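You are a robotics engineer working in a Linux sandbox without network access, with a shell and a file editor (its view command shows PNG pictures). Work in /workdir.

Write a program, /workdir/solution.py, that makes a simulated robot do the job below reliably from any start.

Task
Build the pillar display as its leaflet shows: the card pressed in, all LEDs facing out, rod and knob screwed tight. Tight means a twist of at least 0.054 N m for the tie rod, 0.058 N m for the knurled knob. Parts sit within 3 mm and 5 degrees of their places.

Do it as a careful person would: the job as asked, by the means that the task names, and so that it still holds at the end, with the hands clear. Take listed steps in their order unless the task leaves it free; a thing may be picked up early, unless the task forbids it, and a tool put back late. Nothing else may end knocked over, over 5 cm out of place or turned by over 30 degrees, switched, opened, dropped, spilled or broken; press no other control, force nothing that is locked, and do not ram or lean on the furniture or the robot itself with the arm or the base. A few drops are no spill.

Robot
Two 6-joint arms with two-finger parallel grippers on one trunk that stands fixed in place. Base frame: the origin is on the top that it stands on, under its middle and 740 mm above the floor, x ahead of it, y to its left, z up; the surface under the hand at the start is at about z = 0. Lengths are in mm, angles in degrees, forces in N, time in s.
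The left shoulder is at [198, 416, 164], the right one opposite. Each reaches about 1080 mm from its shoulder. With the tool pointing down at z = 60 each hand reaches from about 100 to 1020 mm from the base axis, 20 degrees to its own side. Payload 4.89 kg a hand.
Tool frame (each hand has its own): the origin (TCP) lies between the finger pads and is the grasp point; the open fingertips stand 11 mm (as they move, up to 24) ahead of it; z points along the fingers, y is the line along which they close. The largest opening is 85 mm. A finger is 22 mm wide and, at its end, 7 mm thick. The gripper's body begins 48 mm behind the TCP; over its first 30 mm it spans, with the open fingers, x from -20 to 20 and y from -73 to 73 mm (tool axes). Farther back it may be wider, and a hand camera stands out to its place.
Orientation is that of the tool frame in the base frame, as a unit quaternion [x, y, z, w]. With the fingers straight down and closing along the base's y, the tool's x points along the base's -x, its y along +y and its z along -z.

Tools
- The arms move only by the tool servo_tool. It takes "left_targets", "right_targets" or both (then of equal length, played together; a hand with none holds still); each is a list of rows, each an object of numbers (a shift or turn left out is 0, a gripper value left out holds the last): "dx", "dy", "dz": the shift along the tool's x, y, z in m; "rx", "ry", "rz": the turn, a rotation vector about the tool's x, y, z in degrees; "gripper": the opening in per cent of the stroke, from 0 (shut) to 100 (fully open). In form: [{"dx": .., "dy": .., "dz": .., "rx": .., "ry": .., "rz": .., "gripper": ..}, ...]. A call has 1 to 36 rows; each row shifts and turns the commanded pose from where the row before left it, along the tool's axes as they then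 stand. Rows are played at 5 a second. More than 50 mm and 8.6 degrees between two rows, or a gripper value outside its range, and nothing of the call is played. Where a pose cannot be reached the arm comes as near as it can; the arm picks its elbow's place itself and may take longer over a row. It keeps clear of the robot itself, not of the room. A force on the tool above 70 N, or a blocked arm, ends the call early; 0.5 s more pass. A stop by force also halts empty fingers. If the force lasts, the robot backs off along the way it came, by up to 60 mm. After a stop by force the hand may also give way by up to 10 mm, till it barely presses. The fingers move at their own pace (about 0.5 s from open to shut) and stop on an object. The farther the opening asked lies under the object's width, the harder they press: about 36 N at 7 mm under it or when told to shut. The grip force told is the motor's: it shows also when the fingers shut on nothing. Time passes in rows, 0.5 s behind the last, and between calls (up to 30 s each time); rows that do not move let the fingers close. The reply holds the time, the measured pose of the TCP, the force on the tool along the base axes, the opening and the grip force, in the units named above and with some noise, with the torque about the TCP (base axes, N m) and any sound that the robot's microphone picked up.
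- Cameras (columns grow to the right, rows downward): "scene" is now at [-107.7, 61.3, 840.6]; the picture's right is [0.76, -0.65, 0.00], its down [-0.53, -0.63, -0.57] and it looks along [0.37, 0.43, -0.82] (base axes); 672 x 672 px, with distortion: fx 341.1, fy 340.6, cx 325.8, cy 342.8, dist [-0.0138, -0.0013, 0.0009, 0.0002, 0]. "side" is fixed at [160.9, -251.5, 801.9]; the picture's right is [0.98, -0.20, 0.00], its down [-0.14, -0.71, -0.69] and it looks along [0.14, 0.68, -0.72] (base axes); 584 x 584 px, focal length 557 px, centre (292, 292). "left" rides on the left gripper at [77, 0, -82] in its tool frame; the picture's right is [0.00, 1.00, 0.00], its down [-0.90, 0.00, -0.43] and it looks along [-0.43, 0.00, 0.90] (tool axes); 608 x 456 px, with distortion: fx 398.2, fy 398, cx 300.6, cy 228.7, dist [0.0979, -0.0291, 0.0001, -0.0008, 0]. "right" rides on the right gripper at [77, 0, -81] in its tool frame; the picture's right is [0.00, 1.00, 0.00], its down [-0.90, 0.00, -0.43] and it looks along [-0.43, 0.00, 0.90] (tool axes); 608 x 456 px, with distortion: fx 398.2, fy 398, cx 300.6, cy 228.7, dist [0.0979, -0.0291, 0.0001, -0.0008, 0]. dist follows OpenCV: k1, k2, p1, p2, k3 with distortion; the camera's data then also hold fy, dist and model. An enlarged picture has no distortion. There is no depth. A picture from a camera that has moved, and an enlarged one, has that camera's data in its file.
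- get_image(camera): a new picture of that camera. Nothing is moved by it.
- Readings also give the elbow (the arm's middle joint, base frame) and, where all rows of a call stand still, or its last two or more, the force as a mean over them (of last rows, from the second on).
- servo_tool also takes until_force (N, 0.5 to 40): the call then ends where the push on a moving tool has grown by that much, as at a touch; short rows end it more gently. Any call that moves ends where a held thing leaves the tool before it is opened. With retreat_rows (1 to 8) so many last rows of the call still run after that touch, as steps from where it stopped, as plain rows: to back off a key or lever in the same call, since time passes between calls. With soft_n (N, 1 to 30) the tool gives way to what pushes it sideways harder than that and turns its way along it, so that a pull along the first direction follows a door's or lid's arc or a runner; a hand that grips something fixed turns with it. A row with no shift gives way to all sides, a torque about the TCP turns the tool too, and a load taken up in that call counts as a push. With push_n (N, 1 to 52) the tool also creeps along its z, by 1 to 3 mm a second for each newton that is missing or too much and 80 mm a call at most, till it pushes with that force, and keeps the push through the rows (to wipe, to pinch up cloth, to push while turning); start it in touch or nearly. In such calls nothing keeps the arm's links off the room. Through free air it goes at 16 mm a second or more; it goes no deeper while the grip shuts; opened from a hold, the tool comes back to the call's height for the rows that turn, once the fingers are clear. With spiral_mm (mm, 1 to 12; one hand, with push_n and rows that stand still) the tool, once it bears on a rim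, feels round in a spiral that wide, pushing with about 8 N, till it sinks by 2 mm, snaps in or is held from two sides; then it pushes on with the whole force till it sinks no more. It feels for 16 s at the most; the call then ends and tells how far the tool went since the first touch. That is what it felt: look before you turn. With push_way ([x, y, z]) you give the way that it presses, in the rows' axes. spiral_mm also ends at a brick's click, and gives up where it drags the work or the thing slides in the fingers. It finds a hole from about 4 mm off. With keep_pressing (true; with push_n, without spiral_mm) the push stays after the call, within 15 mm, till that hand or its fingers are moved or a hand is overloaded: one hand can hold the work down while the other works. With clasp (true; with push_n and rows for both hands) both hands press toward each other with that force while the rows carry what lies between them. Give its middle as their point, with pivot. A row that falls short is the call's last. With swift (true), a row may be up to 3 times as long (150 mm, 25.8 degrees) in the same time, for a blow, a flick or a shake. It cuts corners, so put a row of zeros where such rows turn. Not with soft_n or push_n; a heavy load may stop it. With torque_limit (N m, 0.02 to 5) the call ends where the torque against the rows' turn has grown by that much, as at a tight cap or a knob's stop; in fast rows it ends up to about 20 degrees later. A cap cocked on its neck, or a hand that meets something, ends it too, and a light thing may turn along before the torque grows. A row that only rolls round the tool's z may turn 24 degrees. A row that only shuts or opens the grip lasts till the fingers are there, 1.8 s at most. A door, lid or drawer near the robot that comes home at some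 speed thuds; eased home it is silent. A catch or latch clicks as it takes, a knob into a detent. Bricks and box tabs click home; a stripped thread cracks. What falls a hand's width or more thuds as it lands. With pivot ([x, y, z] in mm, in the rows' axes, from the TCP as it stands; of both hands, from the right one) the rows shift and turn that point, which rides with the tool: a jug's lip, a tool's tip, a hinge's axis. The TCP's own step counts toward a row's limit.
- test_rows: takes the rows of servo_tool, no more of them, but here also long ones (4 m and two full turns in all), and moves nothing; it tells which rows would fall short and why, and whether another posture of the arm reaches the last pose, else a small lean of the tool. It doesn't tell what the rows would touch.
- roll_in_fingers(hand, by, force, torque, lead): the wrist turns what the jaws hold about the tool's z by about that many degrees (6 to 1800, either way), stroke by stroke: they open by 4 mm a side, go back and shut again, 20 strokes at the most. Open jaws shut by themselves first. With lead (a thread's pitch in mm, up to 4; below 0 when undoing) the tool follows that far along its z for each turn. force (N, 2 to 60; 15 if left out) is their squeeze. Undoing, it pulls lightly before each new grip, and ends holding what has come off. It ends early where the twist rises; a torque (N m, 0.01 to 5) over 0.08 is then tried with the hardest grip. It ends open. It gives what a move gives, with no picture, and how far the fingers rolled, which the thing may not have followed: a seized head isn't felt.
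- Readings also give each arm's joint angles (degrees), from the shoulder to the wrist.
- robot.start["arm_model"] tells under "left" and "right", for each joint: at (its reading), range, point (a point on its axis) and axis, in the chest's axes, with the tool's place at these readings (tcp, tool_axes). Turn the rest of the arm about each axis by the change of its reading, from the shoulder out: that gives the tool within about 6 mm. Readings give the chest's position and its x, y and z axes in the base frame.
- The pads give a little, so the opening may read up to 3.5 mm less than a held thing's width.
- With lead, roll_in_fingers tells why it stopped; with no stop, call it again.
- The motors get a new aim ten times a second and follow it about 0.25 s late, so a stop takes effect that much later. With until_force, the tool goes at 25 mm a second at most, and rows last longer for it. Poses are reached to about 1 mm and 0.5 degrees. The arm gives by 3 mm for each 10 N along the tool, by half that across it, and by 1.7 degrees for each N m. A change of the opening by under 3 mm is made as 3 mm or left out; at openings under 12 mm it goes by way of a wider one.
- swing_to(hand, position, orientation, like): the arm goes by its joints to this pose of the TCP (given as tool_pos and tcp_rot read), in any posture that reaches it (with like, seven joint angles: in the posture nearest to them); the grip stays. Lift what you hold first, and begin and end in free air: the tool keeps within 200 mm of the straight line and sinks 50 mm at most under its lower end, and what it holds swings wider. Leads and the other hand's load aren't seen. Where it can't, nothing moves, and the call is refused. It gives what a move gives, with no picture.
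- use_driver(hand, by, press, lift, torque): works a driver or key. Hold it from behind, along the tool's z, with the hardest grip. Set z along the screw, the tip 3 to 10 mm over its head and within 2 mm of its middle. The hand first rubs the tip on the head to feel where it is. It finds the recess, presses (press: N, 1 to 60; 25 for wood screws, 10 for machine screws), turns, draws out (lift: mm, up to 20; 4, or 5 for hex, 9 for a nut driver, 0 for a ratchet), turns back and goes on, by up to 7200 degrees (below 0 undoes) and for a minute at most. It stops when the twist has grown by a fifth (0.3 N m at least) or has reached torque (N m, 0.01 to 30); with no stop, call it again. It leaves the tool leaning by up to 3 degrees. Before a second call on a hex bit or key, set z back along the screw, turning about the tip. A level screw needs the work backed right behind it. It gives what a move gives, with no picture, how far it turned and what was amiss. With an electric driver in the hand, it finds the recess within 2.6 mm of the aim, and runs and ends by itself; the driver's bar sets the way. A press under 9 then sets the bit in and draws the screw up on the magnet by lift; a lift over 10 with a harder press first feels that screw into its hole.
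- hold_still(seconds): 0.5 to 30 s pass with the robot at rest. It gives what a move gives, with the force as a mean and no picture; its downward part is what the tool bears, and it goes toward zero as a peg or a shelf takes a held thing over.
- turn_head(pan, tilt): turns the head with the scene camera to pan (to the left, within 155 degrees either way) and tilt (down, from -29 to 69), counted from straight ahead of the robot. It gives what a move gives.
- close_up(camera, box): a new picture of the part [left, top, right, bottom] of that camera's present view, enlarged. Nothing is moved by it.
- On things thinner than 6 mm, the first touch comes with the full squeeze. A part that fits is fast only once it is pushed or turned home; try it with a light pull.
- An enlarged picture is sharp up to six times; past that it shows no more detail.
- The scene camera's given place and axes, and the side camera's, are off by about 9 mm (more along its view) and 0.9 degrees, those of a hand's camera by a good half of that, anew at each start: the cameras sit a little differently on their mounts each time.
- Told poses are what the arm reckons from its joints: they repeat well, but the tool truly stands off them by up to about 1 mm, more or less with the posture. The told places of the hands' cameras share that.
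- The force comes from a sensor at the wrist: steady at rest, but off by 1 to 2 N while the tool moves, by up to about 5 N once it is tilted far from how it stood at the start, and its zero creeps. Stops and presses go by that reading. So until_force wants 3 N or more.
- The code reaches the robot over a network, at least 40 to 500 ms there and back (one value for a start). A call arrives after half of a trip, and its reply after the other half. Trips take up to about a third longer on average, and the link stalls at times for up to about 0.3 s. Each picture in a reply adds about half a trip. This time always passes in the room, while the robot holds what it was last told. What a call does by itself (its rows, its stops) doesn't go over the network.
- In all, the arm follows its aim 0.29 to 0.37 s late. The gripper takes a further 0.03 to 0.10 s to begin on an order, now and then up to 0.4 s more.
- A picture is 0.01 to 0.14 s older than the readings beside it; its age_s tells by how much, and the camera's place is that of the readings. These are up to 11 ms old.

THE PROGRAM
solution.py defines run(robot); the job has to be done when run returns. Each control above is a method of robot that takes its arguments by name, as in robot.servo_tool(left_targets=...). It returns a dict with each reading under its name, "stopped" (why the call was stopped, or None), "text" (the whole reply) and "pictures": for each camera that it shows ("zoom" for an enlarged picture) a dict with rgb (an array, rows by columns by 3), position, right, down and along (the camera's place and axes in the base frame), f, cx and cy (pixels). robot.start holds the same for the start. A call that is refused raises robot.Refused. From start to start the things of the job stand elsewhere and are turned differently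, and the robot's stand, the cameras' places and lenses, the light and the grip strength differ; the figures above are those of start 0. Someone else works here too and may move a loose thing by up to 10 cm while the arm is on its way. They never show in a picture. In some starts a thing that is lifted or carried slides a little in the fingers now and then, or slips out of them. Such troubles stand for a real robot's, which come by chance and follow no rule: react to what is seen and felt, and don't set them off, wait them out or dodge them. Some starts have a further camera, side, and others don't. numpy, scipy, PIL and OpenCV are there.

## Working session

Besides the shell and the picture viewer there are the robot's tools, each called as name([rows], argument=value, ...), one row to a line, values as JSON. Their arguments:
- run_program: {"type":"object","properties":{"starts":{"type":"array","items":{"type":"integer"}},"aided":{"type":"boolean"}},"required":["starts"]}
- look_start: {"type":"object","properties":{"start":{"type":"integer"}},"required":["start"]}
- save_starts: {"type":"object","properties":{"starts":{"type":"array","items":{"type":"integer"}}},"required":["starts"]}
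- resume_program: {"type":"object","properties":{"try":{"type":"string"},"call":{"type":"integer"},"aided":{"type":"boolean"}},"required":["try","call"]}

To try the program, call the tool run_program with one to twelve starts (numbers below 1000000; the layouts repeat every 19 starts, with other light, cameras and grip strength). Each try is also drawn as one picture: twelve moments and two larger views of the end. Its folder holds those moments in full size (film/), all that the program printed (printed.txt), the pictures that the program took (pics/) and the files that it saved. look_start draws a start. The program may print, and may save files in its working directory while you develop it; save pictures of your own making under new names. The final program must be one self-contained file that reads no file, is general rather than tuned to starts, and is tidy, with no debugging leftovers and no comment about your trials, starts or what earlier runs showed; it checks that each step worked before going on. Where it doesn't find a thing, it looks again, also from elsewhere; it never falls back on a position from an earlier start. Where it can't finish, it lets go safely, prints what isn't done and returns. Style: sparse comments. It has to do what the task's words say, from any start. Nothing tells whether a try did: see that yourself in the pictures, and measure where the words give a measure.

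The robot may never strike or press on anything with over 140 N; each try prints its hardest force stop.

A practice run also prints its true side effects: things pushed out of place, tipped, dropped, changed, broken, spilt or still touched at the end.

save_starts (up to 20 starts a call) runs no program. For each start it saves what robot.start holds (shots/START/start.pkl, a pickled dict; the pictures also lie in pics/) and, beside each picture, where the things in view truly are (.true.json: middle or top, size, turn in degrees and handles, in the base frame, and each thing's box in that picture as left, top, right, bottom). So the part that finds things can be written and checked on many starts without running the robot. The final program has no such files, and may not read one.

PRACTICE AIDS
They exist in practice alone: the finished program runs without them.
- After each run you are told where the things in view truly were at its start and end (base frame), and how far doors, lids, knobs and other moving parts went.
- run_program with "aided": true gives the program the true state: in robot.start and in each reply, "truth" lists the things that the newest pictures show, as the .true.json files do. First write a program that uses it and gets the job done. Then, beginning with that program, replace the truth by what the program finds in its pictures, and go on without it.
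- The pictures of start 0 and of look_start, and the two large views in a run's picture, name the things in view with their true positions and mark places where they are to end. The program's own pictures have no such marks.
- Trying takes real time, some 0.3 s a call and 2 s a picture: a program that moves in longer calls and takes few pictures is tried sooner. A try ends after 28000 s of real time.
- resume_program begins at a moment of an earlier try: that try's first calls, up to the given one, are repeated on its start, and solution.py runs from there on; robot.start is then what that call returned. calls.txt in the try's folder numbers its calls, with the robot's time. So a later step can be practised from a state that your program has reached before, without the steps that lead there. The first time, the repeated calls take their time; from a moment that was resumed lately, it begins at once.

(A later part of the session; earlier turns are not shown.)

```bash
cd /workdir && cat src/d_view.py src/e_find.py
```

```text
# ---------------------------------------------------------------- pictures

MOUNT = shift(76.85, 0, -81.6) @ turn(y=-25.4) @ turn(z=90)
HAND_FOCAL, HAND_CENTRE, HAND_SIZE = 398.0, np.array([300.6, 228.7]), np.array([608.0, 456.0])


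class View:
    """An undistorted picture with the pose of its camera, and the boxes and balls of the robot that hide things."""

    def __init__(self, rgb, f, centre, told, arm=None, screens=(), balls=np.zeros((0, 4))):
        self.rgb, self.f, self.centre, self.told = np.asarray(rgb, np.float32), f, np.array(centre), told
        self.arm, self.screens, self.balls, self.tensors = arm, list(screens), balls, {}
        self.smooth = cv2.GaussianBlur(self.rgb, (0, 0), 0.8)

    @property
    def T(self):
        return self.told if self.arm is None else self.told @ self.arm.eye

    def pixels(self, points):
        """The pixels of points given in the camera's frame."""
        return points[..., :2] / np.maximum(points[..., 2:], 1) * self.f + self.centre

    def project(self, points):
        return self.pixels(apply(inv(self.T), points))

    def inside(self, uv, margin=3):
        return ((uv >= margin) & (uv < np.array(self.rgb.shape[1::-1]) - 1 - margin)).all(-1)

    def visible(self, points, screens):
        """Which points are in the picture and not hidden by the boxes."""
        eye, seen = self.T[:3, 3], self.inside(self.project(points), 5)
        rays, centres = (points - eye) / norm(points - eye)[:, None], self.balls[:, :3] - eye
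        along = np.clip(rays @ centres.T, 0, norm(points - eye)[:, None])
        seen &= (norm(rays[:, None] * along[..., None] - centres) > self.balls[:, 3]).all(1)
        for T, boxes in screens + self.screens:
            p, e = apply(inv(T), points), apply(inv(T), eye)
            ray = (e - p) / norm(e - p)[:, None] + 1e-9
            a, b = ((boxes[:, None, 0] + 0.35 - p) / ray), ((boxes[:, None, 1] - 0.35 - p) / ray)
            enter, leave = np.minimum(a, b).max(-1), np.maximum(a, b).min(-1)
            seen &= ~((enter < leave) & (leave > 0) & (enter < norm(e - p))).any(0)
        return seen

    def sample(self, image, uv):
        uv = np.asarray(uv, np.float32)
        grid = uv.reshape(len(uv), -1, 2)
        values = np.concatenate([cv2.remap(image, part[..., 0], part[..., 1], cv2.INTER_LINEAR)
                                 for part in np.array_split(grid, len(grid) // 30000 + 1)])
        return values.reshape(uv.shape[:-1] + image.shape[2:])

    def strength(self, uv, normals, blur):
        """How clearly an edge with these normals shows at the pixels, from 0 to 1."""
        blur = round(4 * blur) / 4
        if blur not in self.tensors:
            image = cv2.GaussianBlur(np.log(self.rgb + 15), (0, 0), blur)
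            gx, gy = (cv2.Sobel(image, cv2.CV_32F, *d) * blur / 4 for d in ((1, 0), (0, 1)))
            self.tensors[blur] = np.stack([(gx * gx).sum(2), 2 * (gx * gy).sum(2), (gy * gy).sum(2)], -1)
        xx, xy, yy = np.moveaxis(self.sample(self.tensors[blur], uv), -1, 0)
        nx, ny = np.moveaxis(normals, -1, 0)
        across = np.sqrt(np.maximum(xx * nx * nx + xy * nx * ny + yy * ny * ny, 0))
        return across / (across + 2 * np.sqrt(np.maximum(xx + yy - across ** 2, 0)) + 0.08)

    def colour(self, points):
        return self.sample(self.smooth, self.project(points)) + 4


def edges_of(thing, eye):
    """A thing's edges in its own frame, with the outlines of its round pieces as seen from eye."""
    edges = list(thing.shape.edges)
    e = apply(inv(thing.T), eye)
    bearing, distance = math.atan2(e[1], e[0]), max(math.hypot(e[0], e[1]), 1e-6)
    for r, foot, top in thing.shape.rounds:
        half = math.acos(min(r / distance, 1))
        for z in (foot, top):
            facing = (e[2] > top) if z == top else (e[2] < foot)
            span = math.pi if facing else half
            angles = bearing + np.linspace(-span, span, 13 if facing else 7)
            rim = np.c_[r * np.cos(angles), r * np.sin(angles), np.full(len(angles), z)]
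            edges += list(np.stack([rim[:-1], rim[1:]], 1)) if span > 0.1 else []
        for a in (bearing - half, bearing + half) if half > 0.1 else ():
            edges.append([(r * math.cos(a), r * math.sin(a), z) for z in (foot, top)])
    return np.array(edges, float).reshape(-1, 2, 3)


class Match:
    """Lays the edges of some things, moved together about a frame, over those in a picture.

    With along, only the edges that run that way are used.
    """

    def __init__(self, view, things, frame, others=(), along=None):
        self.view, self.things, self.frame = view, things, frame
        self.x = np.zeros(6)
        points, tangents, owners = [], [], []
        for k, thing in enumerate(things):
            edges = apply(thing.T, edges_of(thing, view.T[:3, 3]))
            lengths = norm(np.diff(view.project(edges), axis=1)[:, 0])
            for (a, b), length in zip(edges, lengths):
                count = min(int(1.1 * math.sqrt(max(length - 2, 0))), 30)
                points += [a + (b - a) * (i + 0.75) / (count + 0.5) for i in range(count)]
                tangents += [(b - a) / norm(b - a)] * count
                owners += [k] * count
        points, tangents = np.reshape(points, (-1, 3)), np.reshape(tangents, (-1, 3))
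        screens = [(t.T, t.shape.screens) for t in things] + [(t.T, t.shape.boxes + [[-1.5], [1.5]]) for t in others]
        seen = view.visible(points, screens)
        if along is not None:
            seen &= np.abs(tangents @ along) > 0.7
        self.owners = np.array(owners, int)[seen]
        self.points = apply(inv(frame), points[seen])
        self.tangents = tangents[seen] @ frame[:3, :3]
        self.fits = np.zeros(len(self.points), bool)
        self.scale = view.f / np.median(norm(points - view.T[:3, 3])) if len(points) else 1.0

    @property
    def T(self):
        return self.frame @ twist(self.x)

    @property
    def change(self):
        """The motion, in the base frame, that takes the things to where they were seen."""
        return self.T @ inv(self.frame)

    def pixels(self, x, points=None):
        return self.view.project(apply(self.frame @ twist(x), self.points if points is None else points))

    def normals(self):
        t = self.pixels(self.x, self.points + 0.1 * self.tangents) - self.pixels(self.x)
        return t[:, ::-1] * (-1, 1) / np.maximum(norm(t), 1e-9)[:, None]

    def search(self, reach, step=1.2):
        """Tries every twist within reach, on a grid that moves the edges by step at a time."""
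        if len(self.points) < 5:
            return self
        grid, moves, uv = [], [], self.pixels(self.x)
        step = max(step * self.scale, 1.5)
        for axis in np.nonzero(reach)[0]:
            moves.append(self.pixels(self.x + np.eye(6)[axis]) - uv)
            count = min(math.ceil(reach[axis] * np.percentile(norm(moves[-1]), 80) / step), 14)
            grid.append(np.linspace(-reach[axis], reach[axis], 2 * count + 1))
        grid = np.array(list(itertools.product(*grid)))
        pick = slice(None, None, len(uv) // 250 + 1)
        tried = uv[pick] + np.einsum('ga,anj->gnj', grid, np.array(moves)[:, pick])
        score = self.view.strength(tried, self.normals()[pick], step / 2).mean(1)
        score *= 1 - 0.04 * ((grid / np.abs(grid).max(0)) ** 2).sum(1)
        self.x[np.nonzero(reach)[0]] += grid[score.argmax()]
        return self

    def find_edges(self, reach):
        """For each point, the best edge across it within reach (pixels)."""
        uv, n = self.pixels(self.x), self.normals()
        across, along = np.arange(-math.ceil(reach) - 1.5, math.ceil(reach) + 1.6, 0.5), np.arange(-2, 3)
        grid = uv[:, None, None] + n[:, None, None] * across[:, None, None] \
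            + (n[:, ::-1] * (1, -1))[:, None, None] * along[:, None]
        profile = self.view.sample(self.view.smooth, grid).mean(2)
        slope = norm(profile[:, 3:] - profile[:, :-3]) / 1.5
        across = (across[3:] + across[:-3])[1:-1] / 2
        middle = slope[:, 1:-1]
        peaks = (middle >= slope[:, :-2]) & (middle > slope[:, 2:]) & (middle > 1.8)
        score = peaks * middle * np.exp(-0.5 * (across / (0.7 * reach)) ** 2)
        k, rows = score.argmax(1), np.arange(len(uv))
        a, b, c = slope[rows, k], slope[rows, k + 1], slope[rows, k + 2]
        self.targets = uv + n * (across[k] + 0.25 * np.clip((a - c) / (a - 2 * b + c - 1e-9), -1, 1))[:, None]
        self.across, self.found = n, (score.max(1) > 0) & self.view.inside(uv, 4)

    def errors(self, uv):
        return ((uv - self.targets) * self.across).sum(1)

    def refine(self, sigma, reaches=(1.8, 1.0, 0.6)):
        refine([self], sigma, reaches)
        return self

    def support(self, thing=None):
        """The share of the visible edge that the picture bears out."""
        fits = self.fits if thing is None else self.fits[self.owners == self.things.index(thing)]
        return fits.sum() / (len(fits) + 4)


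def refine(matches, sigma, reaches=(1.8, 1.0, 0.6)):
    """Least squares over the twist that the matches share; sigma is how far each of its parts is thought to be off."""
    matches, sigma = [m for m in matches if len(m.points) >= 5], np.array(sigma, float)
    free = np.eye(6)[sigma > 0]
    for reach, least in zip(reaches, np.linspace(3, 1.5, len(reaches))):
        spans = [max(reach * m.scale, least) for m in matches]
        for m, span in zip(matches, spans):
            m.find_edges(span)

        def residuals(v):
            e = np.concatenate([4 * m.errors(m.pixels(v @ free))[m.found] / span for m, span in zip(matches, spans)])
            return np.r_[np.sign(e) * np.sqrt(np.log1p(e ** 2) / 3), v / sigma[sigma > 0]]
        if matches and len(free):
            x = least_squares(residuals, free @ matches[0].x, method='lm').x @ free
            for m in matches:
                m.x = x.copy()
    for m in matches:
        m.fits = m.found & (np.abs(m.errors(m.pixels(m.x))) < max(0.8, 0.3 * m.scale))


# ---------------------------------------------------------------- finding things on the table

CELL = 2.5
SURE = {'base': 0.7, 'holder': 0.6, 'rack': 0.45, 'cap': 0.65, 'knob': 0.75}  # the score of a plain find
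# The height of a thing's top, its half sizes, its colour, and the turns that have to be told apart.
TOPS = {'base': (34, 65, 65, 'dark', (0, 90, 180, 270)), 'holder': (28, 80, 55, 'light', (0, 180)),
        'rack': (28, 50, 105, 'light', (0, 180)), 'cap': (12, 49.5, 49.5, 'red', (0,)), 'knob': (17, 14, 14, 'dark', (0,))}


def ramp(value, low, high):
    return np.clip((value - low) / (high - low), 0, 1)


def colours(view):
    """How far each pixel is the teal mat, or something dark, light or red that stands on it."""
    if not hasattr(view, 'classes'):
        r, g, b = np.log(cv2.GaussianBlur(view.rgb, (0, 0), 0.9) + 4).transpose(2, 0, 1)
        warm, blue = r - g, b - g
        teal = (warm < -0.22) & (np.abs(blue + 0.03) < 0.13)
        warm, blue = (c - (np.median(c[teal]) if teal.mean() > 0.02 else d) for c, d in ((warm, -0.35), (blue, 0)))
        mat = (1 - ramp(warm, 0.1, 0.24)) * (1 - ramp(np.abs(blue), 0.09, 0.18)) * ramp(warm, -0.5, -0.3)
        sums = cv2.resize(np.dstack([mat * g, mat]), None, fx=0.125, fy=0.125, interpolation=cv2.INTER_AREA)
        sums = cv2.resize(cv2.GaussianBlur(sums, (0, 0), 5) + 1e-3 * sums.mean((0, 1)), g.shape[::-1])
        bright = g - sums[..., 0] / (sums[..., 1] + 1e-9)
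        red = ramp(warm, 0.65, 0.95)
        grey = (1 - mat) * (1 - red) * ramp(warm, 0, 0.15)
        view.classes = {'mat': mat, 'red': red, 'dark': grey * ramp(bright, 0, -0.25),
                        'light': grey * ramp(bright, -0.3, -0.05), 'blue': ramp(blue, 0.12, 0.3),
                        'green': ramp(blue, -0.1, -0.25) * ramp(warm, 0.4, 0.25),
                        'brass': ramp(blue, -0.3, -0.5) * ramp(warm, 0.25, 0.4)}
    return view.classes


class Plan:
    """A picture redrawn as seen from above, true for what lies at height z."""

    def __init__(self, view, z, region, cell=CELL):
        xs, ys = (np.arange(low, high, cell) for low, high in region)
        self.points = np.stack(np.broadcast_arrays(xs[None], ys[:, None], float(z)), -1)
        self.view, self.uv, self.cell = view, view.project(self.points), cell
        self.valid = view.inside(self.uv, 1)

    def __getitem__(self, colour):
        return self.view.sample(colours(self.view)[colour].astype(np.float32), self.uv)

    def mean(self, image, hx, hy, yaw, inner, outer):
        """The mean, about each cell, over the band between two distances from a turned rectangle."""
        reach = math.ceil((math.hypot(hx, hy) + outer) / self.cell)
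        x, y = np.meshgrid(*[np.arange(-reach, reach + 1) * self.cell] * 2)
        c, s = math.cos(math.radians(yaw or 0)), math.sin(math.radians(yaw or 0))
        d = np.hypot(x, y) - hx if yaw is None else np.maximum(np.abs(c * x + s * y) - hx, np.abs(c * y - s * x) - hy)
        band = ramp(d - inner, -self.cell / 2, self.cell / 2) * ramp(outer - d, -self.cell / 2, self.cell / 2)
        return cv2.filter2D(image, -1, band / band.sum(), borderType=cv2.BORDER_CONSTANT)

    def peaks(self, scores, yaws, count, apart):
        best, which = np.max(scores, 0), np.argmax(scores, 0)
        for _ in range(count):
            k = np.unravel_index(best.argmax(), best.shape)
            yield float(best[k]), flat(*self.points[k][:2], yaws[which[k]] or 0)
            best = np.where(norm(self.points - self.points[k]) < apart, -1, best)


def detect(view, thing, riders, region):
    """Places at which the picture may show a thing that stands on the table, as (score, pose)."""
    z, hx, hy, colour, _ = TOPS[thing.kind]
    plan = Plan(view, z, region)
    if not plan.valid.any():
        return []
    own, mat, kind = plan[colour], plan['mat'], thing.kind
    filled = (1 - mat) * plan.valid
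    if kind == 'knob':
        yaws = [None]
        scores = [plan.mean(own, hx, hy, None, -20, -2) * plan.mean(mat, hx, hy, None, 7, 16)]
    else:
        yaws = range(0, 90 if hx == hy else 180, 4)
        ring = mat if kind != 'base' else (1 - own) * plan.valid
        scores = [(plan.mean(0.6 * own + 0.4 * filled, hx, hy, a, -20, -1) + plan.mean(ring, hx, hy, a, 1, 10) - 1)
                  * np.sqrt(np.abs(plan.mean(own, hx, hy, a, -200, 0))) for a in yaws]
    found = [(score, *orient(view, thing, riders, T)) for score, T in plan.peaks(scores, yaws, 3, hx) if score > 0.15]
    return [(math.sqrt(score * support) / SURE[kind], T) for score, support, T in found]


def orient(view, thing, riders, T, reach=7.0):
    """Fits a thing near T, turned each way that its outline allows; gives the best (support, pose)."""
    kept, found, turning = thing.local, [], thing.kind != 'knob'
    for a in TOPS[thing.kind][4]:
        thing.local = T @ turn(z=a)
        match = Match(view, [thing] + riders, thing.local).search((reach, reach, 0, 0, 0, 0.6 * reach * turning))
        match.refine((8, 8, 6 * turning, 0, 0, 5 * turning))
        thing.local = level(match.T)
        facing = 0.5 * np.clip(greenness(view, riders), -0.1, 0.1) if thing.kind == 'rack' and riders else 0
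        found.append((max(match.support() + facing, 0) * likeness(view, thing, riders), thing.local))
        note('orient', thing.kind, a, f'{match.support():.2f} {facing:.2f} {found[-1][0]:.2f}') if reach < 5 else 0  # DBG
    thing.local = kept
    return max(found, key=lambda f: f[0])


def level(T):
    return flat(T[0, 3], T[1, 3], yaw_of(T))


def greenness(view, modules):
    """How much greener the modules' top edges are at the back than at the LEDs; below zero if they face the other way."""
    sides = [np.concatenate([apply(m.T, [(x, y, 119.5) for x in range(-20, 21, 4)]) for m in modules]) for y in (3.5, -4)]
    seen = view.visible(sides[0], []) & view.visible(sides[1], [])
    back, front = (np.log(view.colour(points)) @ (-0.5, 1, -0.5) for points in sides)
    return float(np.median((back - front)[seen])) if seen.any() else 0.0


def tint(view, part, screens=()):
    """How far the card shows blue, or the rod brass, where it should be, from 0 to 1; None if it is hidden."""
    sign, points = 1, [(x, 0, z) for x in (-17, 17) for z in range(28, 58, 4)] + [(x, 0, 56) for x in range(-15, 16, 5)]
    if part.kind == 'rod':
        sign, points = -1, [(0, 0, z) for z in range(30, 120, 6)]
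    points = apply(part.T, points)
    points = points[view.visible(points, list(screens))]
    if len(points) > 3:
        return ramp(np.percentile(np.log(view.colour(points)) @ (0, -sign, sign), 70), 0.14, 0.3)


def likeness(view, thing, riders):
    """Whether the marks that tell a thing's kind and its front are where they should be, from 0 to 1."""
    def screens(but=None):
        return [(t.T, t.shape.screens) for t in [thing] + riders if t is not but]

    def brightness(things, points):
        points = np.concatenate([apply(t.T, points) for t in things] or [np.zeros((0, 3))])
        points = points[view.visible(points, screens())]
        return np.median(np.log(view.colour(points))) if len(points) > 2 else None
    if thing.kind == 'holder':
        tints = [tint(view, t, screens(t)) for t in riders if t.kind != 'post']
        return 0.4 + 0.6 * np.mean([0.5 if t is None else t for t in tints] or [1])
    if thing.kind == 'base':
        marks = brightness([thing], [(x, y, 42) for x in range(-18, 19, 4) for y in (13.5, 20.5)])
        ground = brightness([thing], [(x, y, 34) for x in (-55, -20, 20, 55) for y in (-55, -20, 55)])
    elif thing.kind == 'rack':
        marks = brightness([thing], [(x, y, 28) for x in (-42, 42) for y in range(-95, 96, 10)])
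        ground = brightness(riders, [(x, -4, 120) for x in range(-25, 26, 5)])
    else:
        return 1.0
    return 0.8 if marks is None or ground is None else 0.3 + 0.7 * ramp(marks - ground, 0.05, 0.3)


def table_ends(views):
    """The far, left and right ends of the mat."""
    region = ((-100, 1300), (-1800, 1800))
    plans = [Plan(v, 0, region, 10) for v in views]
    mat = np.max([cv2.erode((p['mat'] > 0.6).astype(np.uint8), np.ones((3, 3))) for p in plans], 0)
    count, labels, stats, _ = cv2.connectedComponentsWithStats(mat)
    large = np.isin(labels, [k for k in range(1, count) if stats[k, cv2.CC_STAT_AREA] > 150])
    x, y = plans[0].points[large][:, :2].T
    return np.percentile(x, 99.7) + 10, np.percentile(y, 99.8) + 10, np.percentile(y, 0.2) - 10


def bare_mat(views, region, cell=5):
    """A plan of the table, with where any of the views shows the mat and where something light."""
    plans = [Plan(v, 0, region, cell) for v in views]
    doubts = [np.ones((1 + 2 * round(25 / cell) * (v.arm is None),) * 2) for v in views]
    mat = np.max([cv2.erode(p['mat'], doubt) for p, doubt in zip(plans, doubts)], 0)
    return plans[0], mat, np.max([p['light'] for p in plans], 0)


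def find_leaflet(views, things, region):
    """The middle of the leaflet's front edge, with x pointing to its back; None if it is not seen."""
    plan, mat, light = bare_mat(views, region)
    for thing in things:
        mat[box_distances(plan.points, thing.T, thing.shape.boxes) < 8] = 1
    paper, yaws, scores = (0.4 + 0.6 * light) * (1 - mat), range(-16, 17, 2), []
    for yaw in yaws:
        def mean(image, x, y, hx, hy):
            offset = apply(turn(z=yaw), (x, y, 0))[:2] / plan.cell
            return cv2.warpAffine(plan.mean(image, hx, hy, yaw, -200, 0), np.c_[np.eye(2), -offset], image.shape[::-1])
        scores.append(mean(paper, 20, 0, 20, 210) + mean(paper, 80, 0, 40, 210) + mean(mat, -15, 0, 15, 210)
                      + 0.25 * (mean(mat, 15, 230, 15, 20) + mean(mat, 15, -230, 15, 20)))
    score, T = next(plan.peaks(scores, yaws, 1, 0))
    return T if score > 1.8 else None
```

```bash
cd /workdir && cat src/ee_stray.py src/f_rig.py
```

```text
# ---------------------------------------------------------------- finding a part that has fallen

# Long edges by which a part is hooked onto a line in space.
GUIDES = {
    'card': [((20, 0, 7), (20, 0, 59)), ((-20, 0, 59), (20, 0, 59))],
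    'rod': [((r, 0, 7), (r, 0, 123)) for r in (3, 7, 12)],
    'post': [((7.5, y, 2), (7.5, y, 139)) for y in (7.5, 2.1)],
    'module': [((x, y, z), (x, y, 120 - z)) for x, y, z in ((29.4, -6.5, 0), (33, 0, 1.3), (24.5, 6.5, 2))]
    + [((-29.4, -6.5, 120), (29.4, -6.5, 120)), ((-24.5, 6.5, 118), (24.5, 6.5, 118))],
    'cap': [((49.5, -49.5, z), (49.5, 49.5, z)) for z in (0, 12)],
}
# Colours on a part: where they are, and on which face along y (0 for any).
MARKS = {
    'card': [('blue', lattice((-16.5, 16.5), (0,), (14, 35, 55)), 0), ('blue', lattice((0,), (0,), (18, 27)), 0),
             ('brass', lattice((-8, 8), (0,), (3.5,)), 0), ('light', lattice((-7, 7), (0,), (43,)), 0)],
    'rod': [('brass', lattice((0,), (0,), range(12, 120, 15)), 0)],
    'post': [],
    'module': [('green', lattice((-20, 0, 20), (6.5,), (6, 33, 60, 87, 114)), 1),
               ('dark', lattice((-24, 0, 24), (-6.5,), (6, 33, 60, 87, 114)), -1)],
    'cap': [('red', lattice((-42, 0, 42), (-42, 42), (6,)), 0)],
    'knob': [('dark', lattice((-7, 7), (-7, 7), (5, 12)), 0)],
}


def placed(poses, points):
    return np.einsum('nij,kj->nki', poses[:, :3, :3], points) + poses[:, None, :3, 3]


def segments(view):
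    """The straight edges in a picture, each as the rays to its two ends."""
    r, g, b = np.log(view.rgb + 15).transpose(2, 0, 1)
    images = (33 * (r + g + b) - 290, 128 + 110 * (r - g), 128 + 110 * (b - g))
    found = [cv2.createLineSegmentDetector().detect(np.clip(image, 0, 255).astype(np.uint8))[0] for image in images]
    uv = np.concatenate([f.reshape(-1, 2, 2) for f in found if f is not None] or [np.zeros((0, 2, 2))])
    uv = uv[norm(uv[:, 1] - uv[:, 0]) > 16]
    return np.concatenate([(uv - view.centre) / view.f, np.ones((len(uv), 2, 1))], -1) @ view.T[:3, :3].T


def edge_strength(views, points, tangents, blur):
    """How clearly edges through the points show, on the whole, in the views that take them in."""
    total = count = 0
    for view in views:
        uv = view.project(points)
        normals = unit(view.project(points + tangents) - uv)[..., ::-1] * (-1, 1)
        total, count = total + view.strength(uv, normals, blur) * view.inside(uv), count + view.inside(uv)
    return (total / (count + 0.5)).mean(-1)


def distances(points, things):
    return np.min([box_distances(points, t.T, t.shape.boxes) for t in things], 0)


def strange_lines(views, part, things, centre, count=50):
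    """The clearest straight edges in space that belong to none of the things and might be the part's."""
    rays, lines, longest = [segments(view) for view in views], [], np.ptp(part.shape.bounds, axis=0).max() + 8
    for i, j in itertools.combinations(range(len(views)), 2):
        a, b = views[i].T[:3, 3], views[j].T[:3, 3]
        planes = [unit(np.cross(rays[k][:, 0], rays[k][:, 1])) for k in (i, j)]
        p, q = np.nonzero(np.abs(planes[0] @ planes[1].T) < 0.98)
        ends = np.concatenate([
            eye + r * (((other - eye) @ n.T)[:, None] / (np.einsum('nkj,nj->nk', r, n) + 1e-12))[..., None]
            for eye, other, r, n in ((a, b, rays[i][p], planes[1][q]), (b, a, rays[j][q], planes[0][p]))], 1)
        along = np.einsum('nkj,nj->nk', ends, unit(ends[:, 1] - ends[:, 0]))
        shared = np.minimum(along[:, 1], along[:, 2:].max(1)) - np.maximum(along[:, 0], along[:, 2:].min(1))
        ends = np.take_along_axis(ends, along.argsort(1)[:, [0, 3], None], 1)
        length = np.ptp(along, axis=1)
        lines.append(ends[(shared > 0.5 * length) & (length > 25) & (length < longest) & (ends[..., 2].min(1) > -5)
                          & (ends[..., 2].max(1) < 230) & (norm(ends.mean(1)[:, :2] - centre) < 330)])
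    lines = np.concatenate(lines)
    points = lines[:, :1] + np.linspace(0.05, 0.95, 10)[:, None] * (lines[:, 1:] - lines[:, :1])
    if not len(lines):
        return []
    score = edge_strength(views, points, unit(lines[:, 1:] - lines[:, :1]), 1.25)
    score *= np.sqrt(norm(lines[:, 1] - lines[:, 0])) * (distances(points, things) > 1.5).mean(1) ** 2
    for view in views if MARKS[part.kind] else ():
        own = np.max([colours(view)[mark[0]] for mark in MARKS[part.kind]], 0).astype(np.float32)
        uv = view.project(points)
        score *= 0.5 + 0.5 * np.where(view.inside(uv), view.sample(cv2.dilate(own, np.ones((7, 7))), uv), 0.7).mean(1)
    chosen = []
    while len(chosen) < count and score.any():
        chosen.append(lines[score.argmax()])
        score[np.minimum(norm(lines - chosen[-1]).max(1), norm(lines - chosen[-1][::-1]).max(1)) < 4] = 0
    return chosen


def frame_on(a, b):
    """A frame midway between two points, with z along them."""
    T, z = shift(*(a + b) / 2), unit(b - a)
    x = unit(np.cross(z, (0.13, 0.57, 0.81)))
    T[:3, :3] = np.c_[x, np.cross(z, x), z]
    return T


def hooked(kind, line):
    """Poses of a part that lay one of its long edges along the line."""
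    rolls, poses = np.array([turn(z=a) for a in range(0, 360, 5 if kind in ('card', 'module', 'cap') else 20)]), []
    for guide in np.array(GUIDES[kind], float):
        spare = (norm(guide[1] - guide[0]) - norm(line[1] - line[0])) / 2
        for ends, along in itertools.product((line, line[::-1]), (0,) if spare < 3 else (-spare, spare)):
            poses += [frame_on(*ends) @ shift(z=along) @ rolls @ inv(frame_on(*guide))] if spare > -6 else []
    return np.concatenate(poses or [np.zeros((0, 4, 4))])


def knob_poses(things, centre):
    """Poses of the knob, standing or lying, on the table and on top of the things."""
    spots = lattice(*[np.arange(c - 250, c + 250, 4) for c in centre], (0,))
    for thing in things:
        for low, high in thing.shape.boxes:
            over = (np.abs(apply(inv(thing.T), spots) - (low + high) / 2) < (high - low) / 2)[:, :2].all(1)
            spots[over, 2] = np.maximum(spots[over, 2], thing.T[2, 3] + high[2])
    ways = [np.eye(4)] + [flat(0, 0, a, 13.6) @ turn(y=90) @ shift(z=-8.5) for a in range(0, 180, 30)]
    poses = np.repeat(np.array(ways)[None], len(spots), 0)
    poses[..., :3, 3] += spots[:, None]
    return poses.reshape(-1, 4, 4)


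def colour_score(views, kind, poses, things=()):
    """How far a part at each pose shows its colours where the things don't hide it, from 0 to 1."""
    total, count = np.full(len(poses), 0.5), np.ones(len(poses))
    for view, (colour, points, face) in itertools.product(views, MARKS[kind]):
        points = placed(poses, points)
        uv = view.project(points)
        facing = face * (unit(view.T[:3, 3] - poses[:, :3, 3]) * poses[:, :3, 1]).sum(1) >= 0.3 * abs(face)
        seen = view.inside(uv) & facing[:, None]
        if things:
            seen &= view.visible(points.reshape(-1, 3), [(t.T, t.shape.screens) for t in things]).reshape(seen.shape)
        total += (view.sample(colours(view)[colour].astype(np.float32), uv) * seen).sum(1)
        count += seen.sum(1)
    return total / count


def resting(shape, poses, things):
    """Which poses are borne by the table or a thing, and sunk into neither."""
    low, high = shape.bounds
    good = placed(poses, np.concatenate([lattice(*b.T) for b in shape.screens]))[..., 2].min(1) > -5
    core = placed(poses[good], lattice((0,), (0,), np.linspace(0.3, 0.7, 3) * high[2]))
    skin = placed(poses[good], lattice(*np.linspace(low, high, 3).T))
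    good[good] = (distances(core, things).max(1) > 0) & (np.minimum(distances(skin, things), skin[..., 2]).min(1) < 7)
    return good


def likely_poses(views, part, things, centre, count=24):
    """Poses that a fallen part may have, the likeliest first."""
    kind, shape = part.kind, part.shape
    poses = knob_poses(things, centre) if kind == 'knob' else np.concatenate(
        [hooked(kind, line) for line in strange_lines(views, part, things, centre)] + [np.zeros((0, 4, 4))])
    poses = poses[resting(shape, poses, things)]
    if not len(poses):
        return []
    score = colour_score(views, kind, poses)
    poses, score = poses[score >= 0.6 * score.max()], score[score >= 0.6 * score.max()]
    edges = [(a, b, round(norm(b - a) / 14 + 0.3)) for a, b in shape.edges]
    spots = np.array([(a + (b - a) * (k + 0.5) / n, unit(b - a)) for a, b, n in edges for k in range(n)])
    if len(spots):
        score *= np.concatenate([
            edge_strength(views, placed(some, spots[:, 0]), placed(some, spots[:, 1]) - some[:, None, :3, 3], 1.5)
            for some in np.array_split(poses, len(poses) // 2000 + 1)])
    marks, chosen = placed(poses, lattice((0,), (0,), (0, shape.height)) + shape.bounds[1] * (0, 1, 0) * (kind == 'module')), []
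    while len(chosen) < count and score.any():
        k = score.argmax()
        chosen.append(poses[k])
        score[norm(marks - marks[k]).max(1) < 6] = 0
    return chosen


def settle(views, part, T, things, rough=True):
    """Fits a part near pose T to all the views; gives how well it shows, from 0 to 1, and the pose."""
    ghost, sigma = Thing(part.kind, T), (4, 4, 4, 4, 4, 0 if part.shape.rounds else 8)
    for reaches in ((4, 3, 2), (1.8, 1.0, 0.6))[not rough:]:
        matches = [Match(view, [ghost], ghost.T @ shift(z=part.shape.height / 2), things) for view in views]
        refine(matches, sigma, reaches)
        ghost.local = max(matches, key=lambda m: len(m.points)).change @ ghost.T
    support = sum(m.fits.sum() for m in matches) / (sum(len(m.fits) for m in matches) + 30)
    colour = colour_score(views, part.kind, ghost.T[None], things)[0] if MARKS[part.kind] else 1
    return support * (0.4 + 0.6 * colour) * resting(part.shape, ghost.T[None], things)[0], ghost.T


def candidates(views, part, things, centre, seeds):
    """The poses in which the views may show a part, as (score, pose), the best first."""
    poses = list(seeds) + likely_poses(views, part, things, centre)
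    return sorted((settle(views, part, T, things) for T in poses), key=lambda f: -f[0])


def brightness_within(match, part, grid):
    """For each twist, how much of a dark part's ends would lie on something much brighter than the part."""
    points = apply(part.T, np.concatenate([lattice(np.linspace(a[0] + 1, b[0] - 1, 9), ((a[1] + b[1]) / 2,),
                                                   (a[2] + 1, a[2] + 8, b[2] - 8, b[2] - 1)) for a, b in part.shape.boxes]))
    points = apply(inv(match.frame), points[match.view.visible(points, [])])
    if len(points) < 5:
        return 0.0
    uv = np.array([match.pixels(x + match.x, points) for x in grid])
    level = np.log(match.view.sample(match.view.smooth, uv).min(-1) + 8)
    return ramp(level - np.median(level), 0.5, 0.9).mean(1)


def hanging(views, part, arm):
    """The pose of a held part that best fits the pictures, if it may have slid down and swung between the pads."""
    across, before = arm.T[:3, 1], part.T
    frame = arm.T @ shift(z=PAD)
    frame[:3, 0] = unit(np.cross(across, UP))
    frame[:3, 2] = np.cross(frame[:3, 0], across)
    tips = apply(arm.T, lattice((-11, 11), (0,), (fingertip(arm.opening),)))
    least, most = -5, part.corners()[:, 2].max() - tips[:, 2].min()
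    if part.kind == 'rod':
        least, most = (most - 36, most) if arm.opening < 9 else (least, most - 33)
    firm, tall, found = abs(arm.opening - arm.gripped) < 0.8, part.shape.height > 50, []
    grid = np.array([(0, 0, z, 0, a, 0) for z in np.arange(-3, 3, 0.5) for a in np.arange(-25 * tall, 25 * tall + 1) * 0.4])
    for view in views:
        view.told = views[-1].told
    for anchor in np.arange(least, max(most, 1) + 2, 6.0):
        ghost = Thing(part.kind, raised(before, -anchor))
        matches = [m for m in (Match(view, [ghost], frame) for view in views) if len(m.points) >= 5]
        refine(matches, (0, 1, 0, 0.7 if firm else 2, 0, 1), (1.2, 0.6) if firm else (2.5, 1.2, 0.6))
        slide, swing = np.abs(anchor - grid[:, 2]), np.abs(grid[:, 4])
        score = firm * (0.03 * (slide < 1.1) * (swing < 0.7) - 0.002 * slide) - 0.02 * swing ** 2 / (2 + slide + arm.slid)
        for m in matches:
            strength = m.view.strength(np.array([m.pixels(x + m.x) for x in grid]), m.normals(), 1.25)
            crossing = np.abs(m.tangents[:, 1]) > 0.7
            score += (strength[:, crossing].sum(1) / (crossing.sum() + 3) + 0.7 * strength[:, ~crossing].mean(1)
                      - (0.8 * brightness_within(m, ghost, grid) if part.kind == 'module' else 0)) / len(matches)
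        found += [(score.max(), frame @ twist(grid[score.argmax()]) @ inv(frame) @ ghost.T)] if matches else []
    ghost = Thing(part.kind, max(found, key=lambda f: f[0], default=(0, before))[1])
    matches = [Match(view, [ghost], frame, along=across) for view in views]
    refine(matches, (0.4 * tall, 0, 1, 0, 0.5 * tall, 0), (1.2, 0.6))
    return matches[-1].change @ ghost.T


# ---------------------------------------------------------------- moving

class Dropped(Trouble):
    """The held part has left the fingers."""


class NoWay(Trouble):
    """No free path leads to a pose."""


def rows_along(start, poses, step, angle=8.0):
    """Rows that lead from start through the poses, none longer than step or angle."""
    rows, last = [], start
    for goal in poses:
        distance, degrees = gap(last, goal)
        count = max(1, math.ceil(max(distance / step, degrees / angle) - 1e-6))
        for T in [blend(last, goal, (k + 1) / count) for k in range(count)]:
            v = untwist(inv(last) @ T) * (1e-3, 1e-3, 1e-3, 1, 1, 1)
            rows.append(dict(zip(('dx', 'dy', 'dz', 'rx', 'ry', 'rz'), v.tolist())))
            last = T
    return rows


def curve(arm, configs, step=44.0, angle=7.5):
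    """Poses along the configs, each about a row from the last."""
    poses = []
    for a, b in zip(configs, configs[1:]):
        fine = arm.pose(np.linspace(a, b, 9))
        need = np.array([gap(p, q) for p, q in zip(fine, fine[1:])]).max(0) * 8 / (step, angle)
        poses += list(arm.pose(np.linspace(a, b, math.ceil(need.max()) + 1))[1:])
    return poses or [arm.pose(configs[-1])]


class Rig:
    """The robot: its calls, and paths that keep clear of what is known."""

    def __init__(self, robot):
        self.robot = robot
        self.robot = Spy(robot)  # DBG
        chest = robot.start['chest position']
        self.arms = [Arm(name, np.add(robot.start['arm_model'][name]['point'][0], chest)) for name in ('left', 'right')]
        self.world = World(self.arms)
        self.read(robot.start)
        for arm in self.arms:
            arm.aim = arm.T

    def read(self, reply):
        self.reply = reply
        for arm in self.arms:
            arm.T = shift(*reply[arm.name + '_tool_pos'])
            arm.T[:3, :3] = Rotation.from_quat(reply[arm.name + '_tcp_rot']).as_matrix()
            arm.opening = float(reply[arm.name + '_gripper_width'])
        return reply

    def force(self, arm):
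        return np.array(self.reply.get(arm.name + '_mean force', self.reply[arm.name + '_wrist_force']), float)

    def servo(self, arm, rows, **options):
        self.read(self.robot.servo_tool(**{arm.name + '_targets': rows}, **options))
        trace(self, arm, rows, options)  # DBG
        return self.reply

    def move(self, arm, poses, step=48.0, angle=8.2, pressing=False, **options):
        """Moves through the poses. True if it got there, False if a touch that was asked for ended it."""
        poses = np.array(poses).reshape(-1, 4, 4)
        if self.in_the_way(arm, poses) and not self.world.other(arm).shut:
            self.park(self.world.other(arm), [arm.T, *poses[::-2]])
        rows = rows_along(arm.aim, poses, step, angle) + [{}, {}]
        for first in range(0, len(rows), 36):
            stopped = self.servo(arm, rows[first:first + 36], **options)['stopped']
            short = any('out of reach' in key for key in self.reply)
            if stopped or short:
                break
        distance, degrees = gap(poses[-1], arm.T)
        errs(arm, poses[-1], len(rows)) if not stopped else 0  # DBG
        close = distance < 2 and degrees < 1 and not stopped
        pressing = (pressing or norm(self.force(arm)) > 12) and not stopped and not short
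        arm.aim = poses[-1] if pressing else blend(poses[-1], arm.T, 0.3 if close else 1)
        if arm.held is not None and (arm.opening < 0.8 or 'left the tool' in (stopped or '')):
            raise Dropped(f'the {arm.held.kind} left the fingers')
        if short or not stopped and distance > 7:
            self.world.margin = min(self.world.margin + 3, 9)
            raise Trouble(f'the {arm.name} arm fell short')
        if stopped and 'as was asked' not in stopped:
            raise Trouble(f'the {arm.name} arm was stopped: {stopped}')
        return not stopped

    def grip(self, arm, opening):
        arm.shut = opening == 0
        if arm.shut or abs(opening - arm.opening) > 2:
            self.servo(arm, [{'gripper': min(100.0, opening / 0.852)}])

    def load(self, arm):
        if arm.held is None:
            return None
        balls = part_balls(arm.held.shape)
        return np.c_[apply(arm.held.local, balls[:, :3]), balls[:, 3]]

    def route(self, arm, goal):
        """A path to the goal with room to spare, or None. A long way leads over the top of everything."""
        opening, load = arm.opening, self.load(arm)
        start, end = arm.config(arm.aim), arm.config(goal)
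        ends = self.world.room(arm, [arm.aim, goal], opening, load=load)
        if ends[1] < -0.5:
            return None
        heights, best, most = [None, 0, 490, 580, 650, 720], None, -np.inf
        if norm(goal[:2, 3] - arm.aim[:2, 3]) > 120:
            balls = arm.carried(np.array([arm.aim, goal]), hand_balls(opening) if load is None else load)
            over = max(np.array([start[2], end[2]]) + OVERHEAD - (balls[..., 2] - balls[..., 3]).min(1))
            heights = [min(over, 720), min(over + 70, 720)] + heights
        for height in heights:
            configs = [start, end]
            if height is not None:
                tops = [np.r_[c[:2], max(height, start[2], end[2]), c[3:]] for c in (start, end)]
                for top in tops:
                    top[1] = min(top[1], 100 + math.sqrt(740 ** 2 - (top[2] - arm.SHOULDER) ** 2))
                configs = [start] + tops + [end]
            poses = curve(arm, configs)
            dense = np.array(curve(arm, configs, 14, 5))
            room = self.world.room(arm, dense, opening, load=load)
            apart = [norm(dense[:, :3, 3] - T[:3, 3]) for T in (arm.aim, goal)]
            need = np.minimum.reduce([np.full(len(room), 12.0)] + [e - 1 + 0.08 * d for e, d in zip(ends, apart)])
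            if (room >= need).all():
                return poses
            if (room >= np.minimum(need, 0)).all() and (room - need).min() > most:
                best, most = poses, (room - need).min()
        return best

    def arm_gap(self, arm, poses, others):
        """For each pose of the other arm, its least distance from this arm at any of the poses."""
        balls = [np.concatenate([a.links(T)[1], a.body(T, 85)], 1)
                 for a, T in ((arm, np.array(poses)), (self.world.other(arm), np.array(others)))]
        return ball_gaps(balls[1], balls[0].reshape(-1, 4))

    def in_the_way(self, arm, path):
        """Whether the other arm stands too near a path of this one."""
        other = [self.world.other(arm).T]
        return self.arm_gap(arm, path, other)[0] < min(25, self.arm_gap(arm, [arm.T], other)[0] - 1)

    def park(self, arm, poses):
        """Takes an arm up and away from poses of the other one; False if it has no way there."""
        heading, (low, high) = arm.config(arm.T)[0], self.world.swing(arm)
        spots = np.array([(h, r, z, 0, 0, 0) for h in np.r_[heading, np.radians(np.arange(-120, 121, 10))]
                          if low <= h <= high for r in (300, 420, 540, 660) for z in (640, 760)]).reshape(-1, 6)
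        parked = arm.pose(spots)
        apart = np.array([self.arm_gap(arm, [T], poses).min() for T in parked])
        cost = np.maximum(150 - apart, 0) + 25 * np.abs(spots[:, 0] - heading) + np.abs(spots[:, 1] - 420) / 20
        cost[self.world.room(arm, parked, arm.opening, load=self.load(arm)) < 5] = np.inf
        for k in np.argsort(cost)[:16]:
            path = self.route(arm, parked[k]) if cost[k] < np.inf else None
            if path and not self.in_the_way(arm, path):
                self.move(arm, path)
                return True
        return False

    def travel(self, arm, goal, parking=True):
        """Goes to the goal by a free path; the arms make way for each other in turn."""
        other = self.world.other(arm)
        for attempt in range(3):
            path = self.route(arm, goal)
            if path and not self.in_the_way(arm, path):
                steps = list(zip([arm.aim] + path, path))[-2:] if goal[2, 3] < 300 else []
                return self.move(arm, path[:len(path) - len(steps)]
                                 + [blend(a, b, f) for a, b in steps for f in (0.34, 0.67, 1)])
            if not (path and parking and attempt < 2):
                break
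            if not self.park(other, [arm.T] + path[::-2]):
                self.park(arm, [other.T])
                self.park(other, [arm.T] + (self.route(arm, goal) or path)[::-2])
        raise NoWay(f'the {arm.name} arm has no free path')

    def feel(self, arm, goal, force=6.0, step=4.0, slack=0.0):
        """Goes toward the goal; True if it meets something twice at one place, or once within slack of the goal."""
        last = None
        for _ in range(5):
            if self.move(arm, goal, step, until_force=force):
                return False
            if gap(goal, arm.T)[0] < slack or last is not None and gap(last, arm.T)[0] < 1:
                break
            last = arm.T
        return True

    def view(self, arm, tool, rgb=np.zeros((456, 608, 3)), f=HAND_FOCAL, centre=HAND_CENTRE):
        """The view from the hand at a tool pose; without a picture it tells what could be seen from there."""
        other = self.world.other(arm)
        screens = [(tool, finger_boxes(arm.opening) + [[-2], [2]])]
        if arm.held is not None:
            screens.append((tool @ arm.held.local, arm.held.shape.screens))
        balls = [arm.links(tool[None])[1][0, :19], other.links(other.T[None])[1][0], arm.column, other.column]
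        return View(rgb, f, centre, tool @ MOUNT, arm, screens, np.concatenate(balls))

    def enlarged(self, camera, edges):
        picture = self.robot.close_up(camera=camera, box=edges)['pictures']['zoom']
        T = shift(*picture['position'])
        T[:3, :3] = Rotation.from_matrix(np.transpose([picture[k] for k in ('right', 'down', 'along')])).as_matrix()
        return picture['rgb'], picture['f'], (picture['cx'], picture['cy']), T

    def picture(self, arm, points=None, margin=12.0):
        """A picture from the hand, enlarged to the points if there are any."""
        low, size = np.zeros(2), HAND_SIZE
        if points is not None:
            uv = np.clip(self.view(arm, arm.T).project(points), 0, HAND_SIZE)
            size = HAND_SIZE * np.clip(((np.ptp(uv, axis=0) + 2 * margin) / HAND_SIZE).max(), 0.2, 1)
            low = np.clip((uv.min(0) + uv.max(0) - size) / 2, 0, HAND_SIZE - size)
        rgb, f, centre, camera = self.enlarged(arm.name, np.r_[low, np.minimum(low + size, HAND_SIZE)].round().tolist())
        tool = camera @ inv(MOUNT)
        tool[:3, 3] = arm.T[:3, 3]
        return self.view(arm, tool, rgb, f, centre)

    def head_picture(self, pan, tilt):
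        self.read(self.robot.turn_head(pan=pan, tilt=tilt))
        return View(*self.enlarged('scene', [0, 0, 672, 672]))
```

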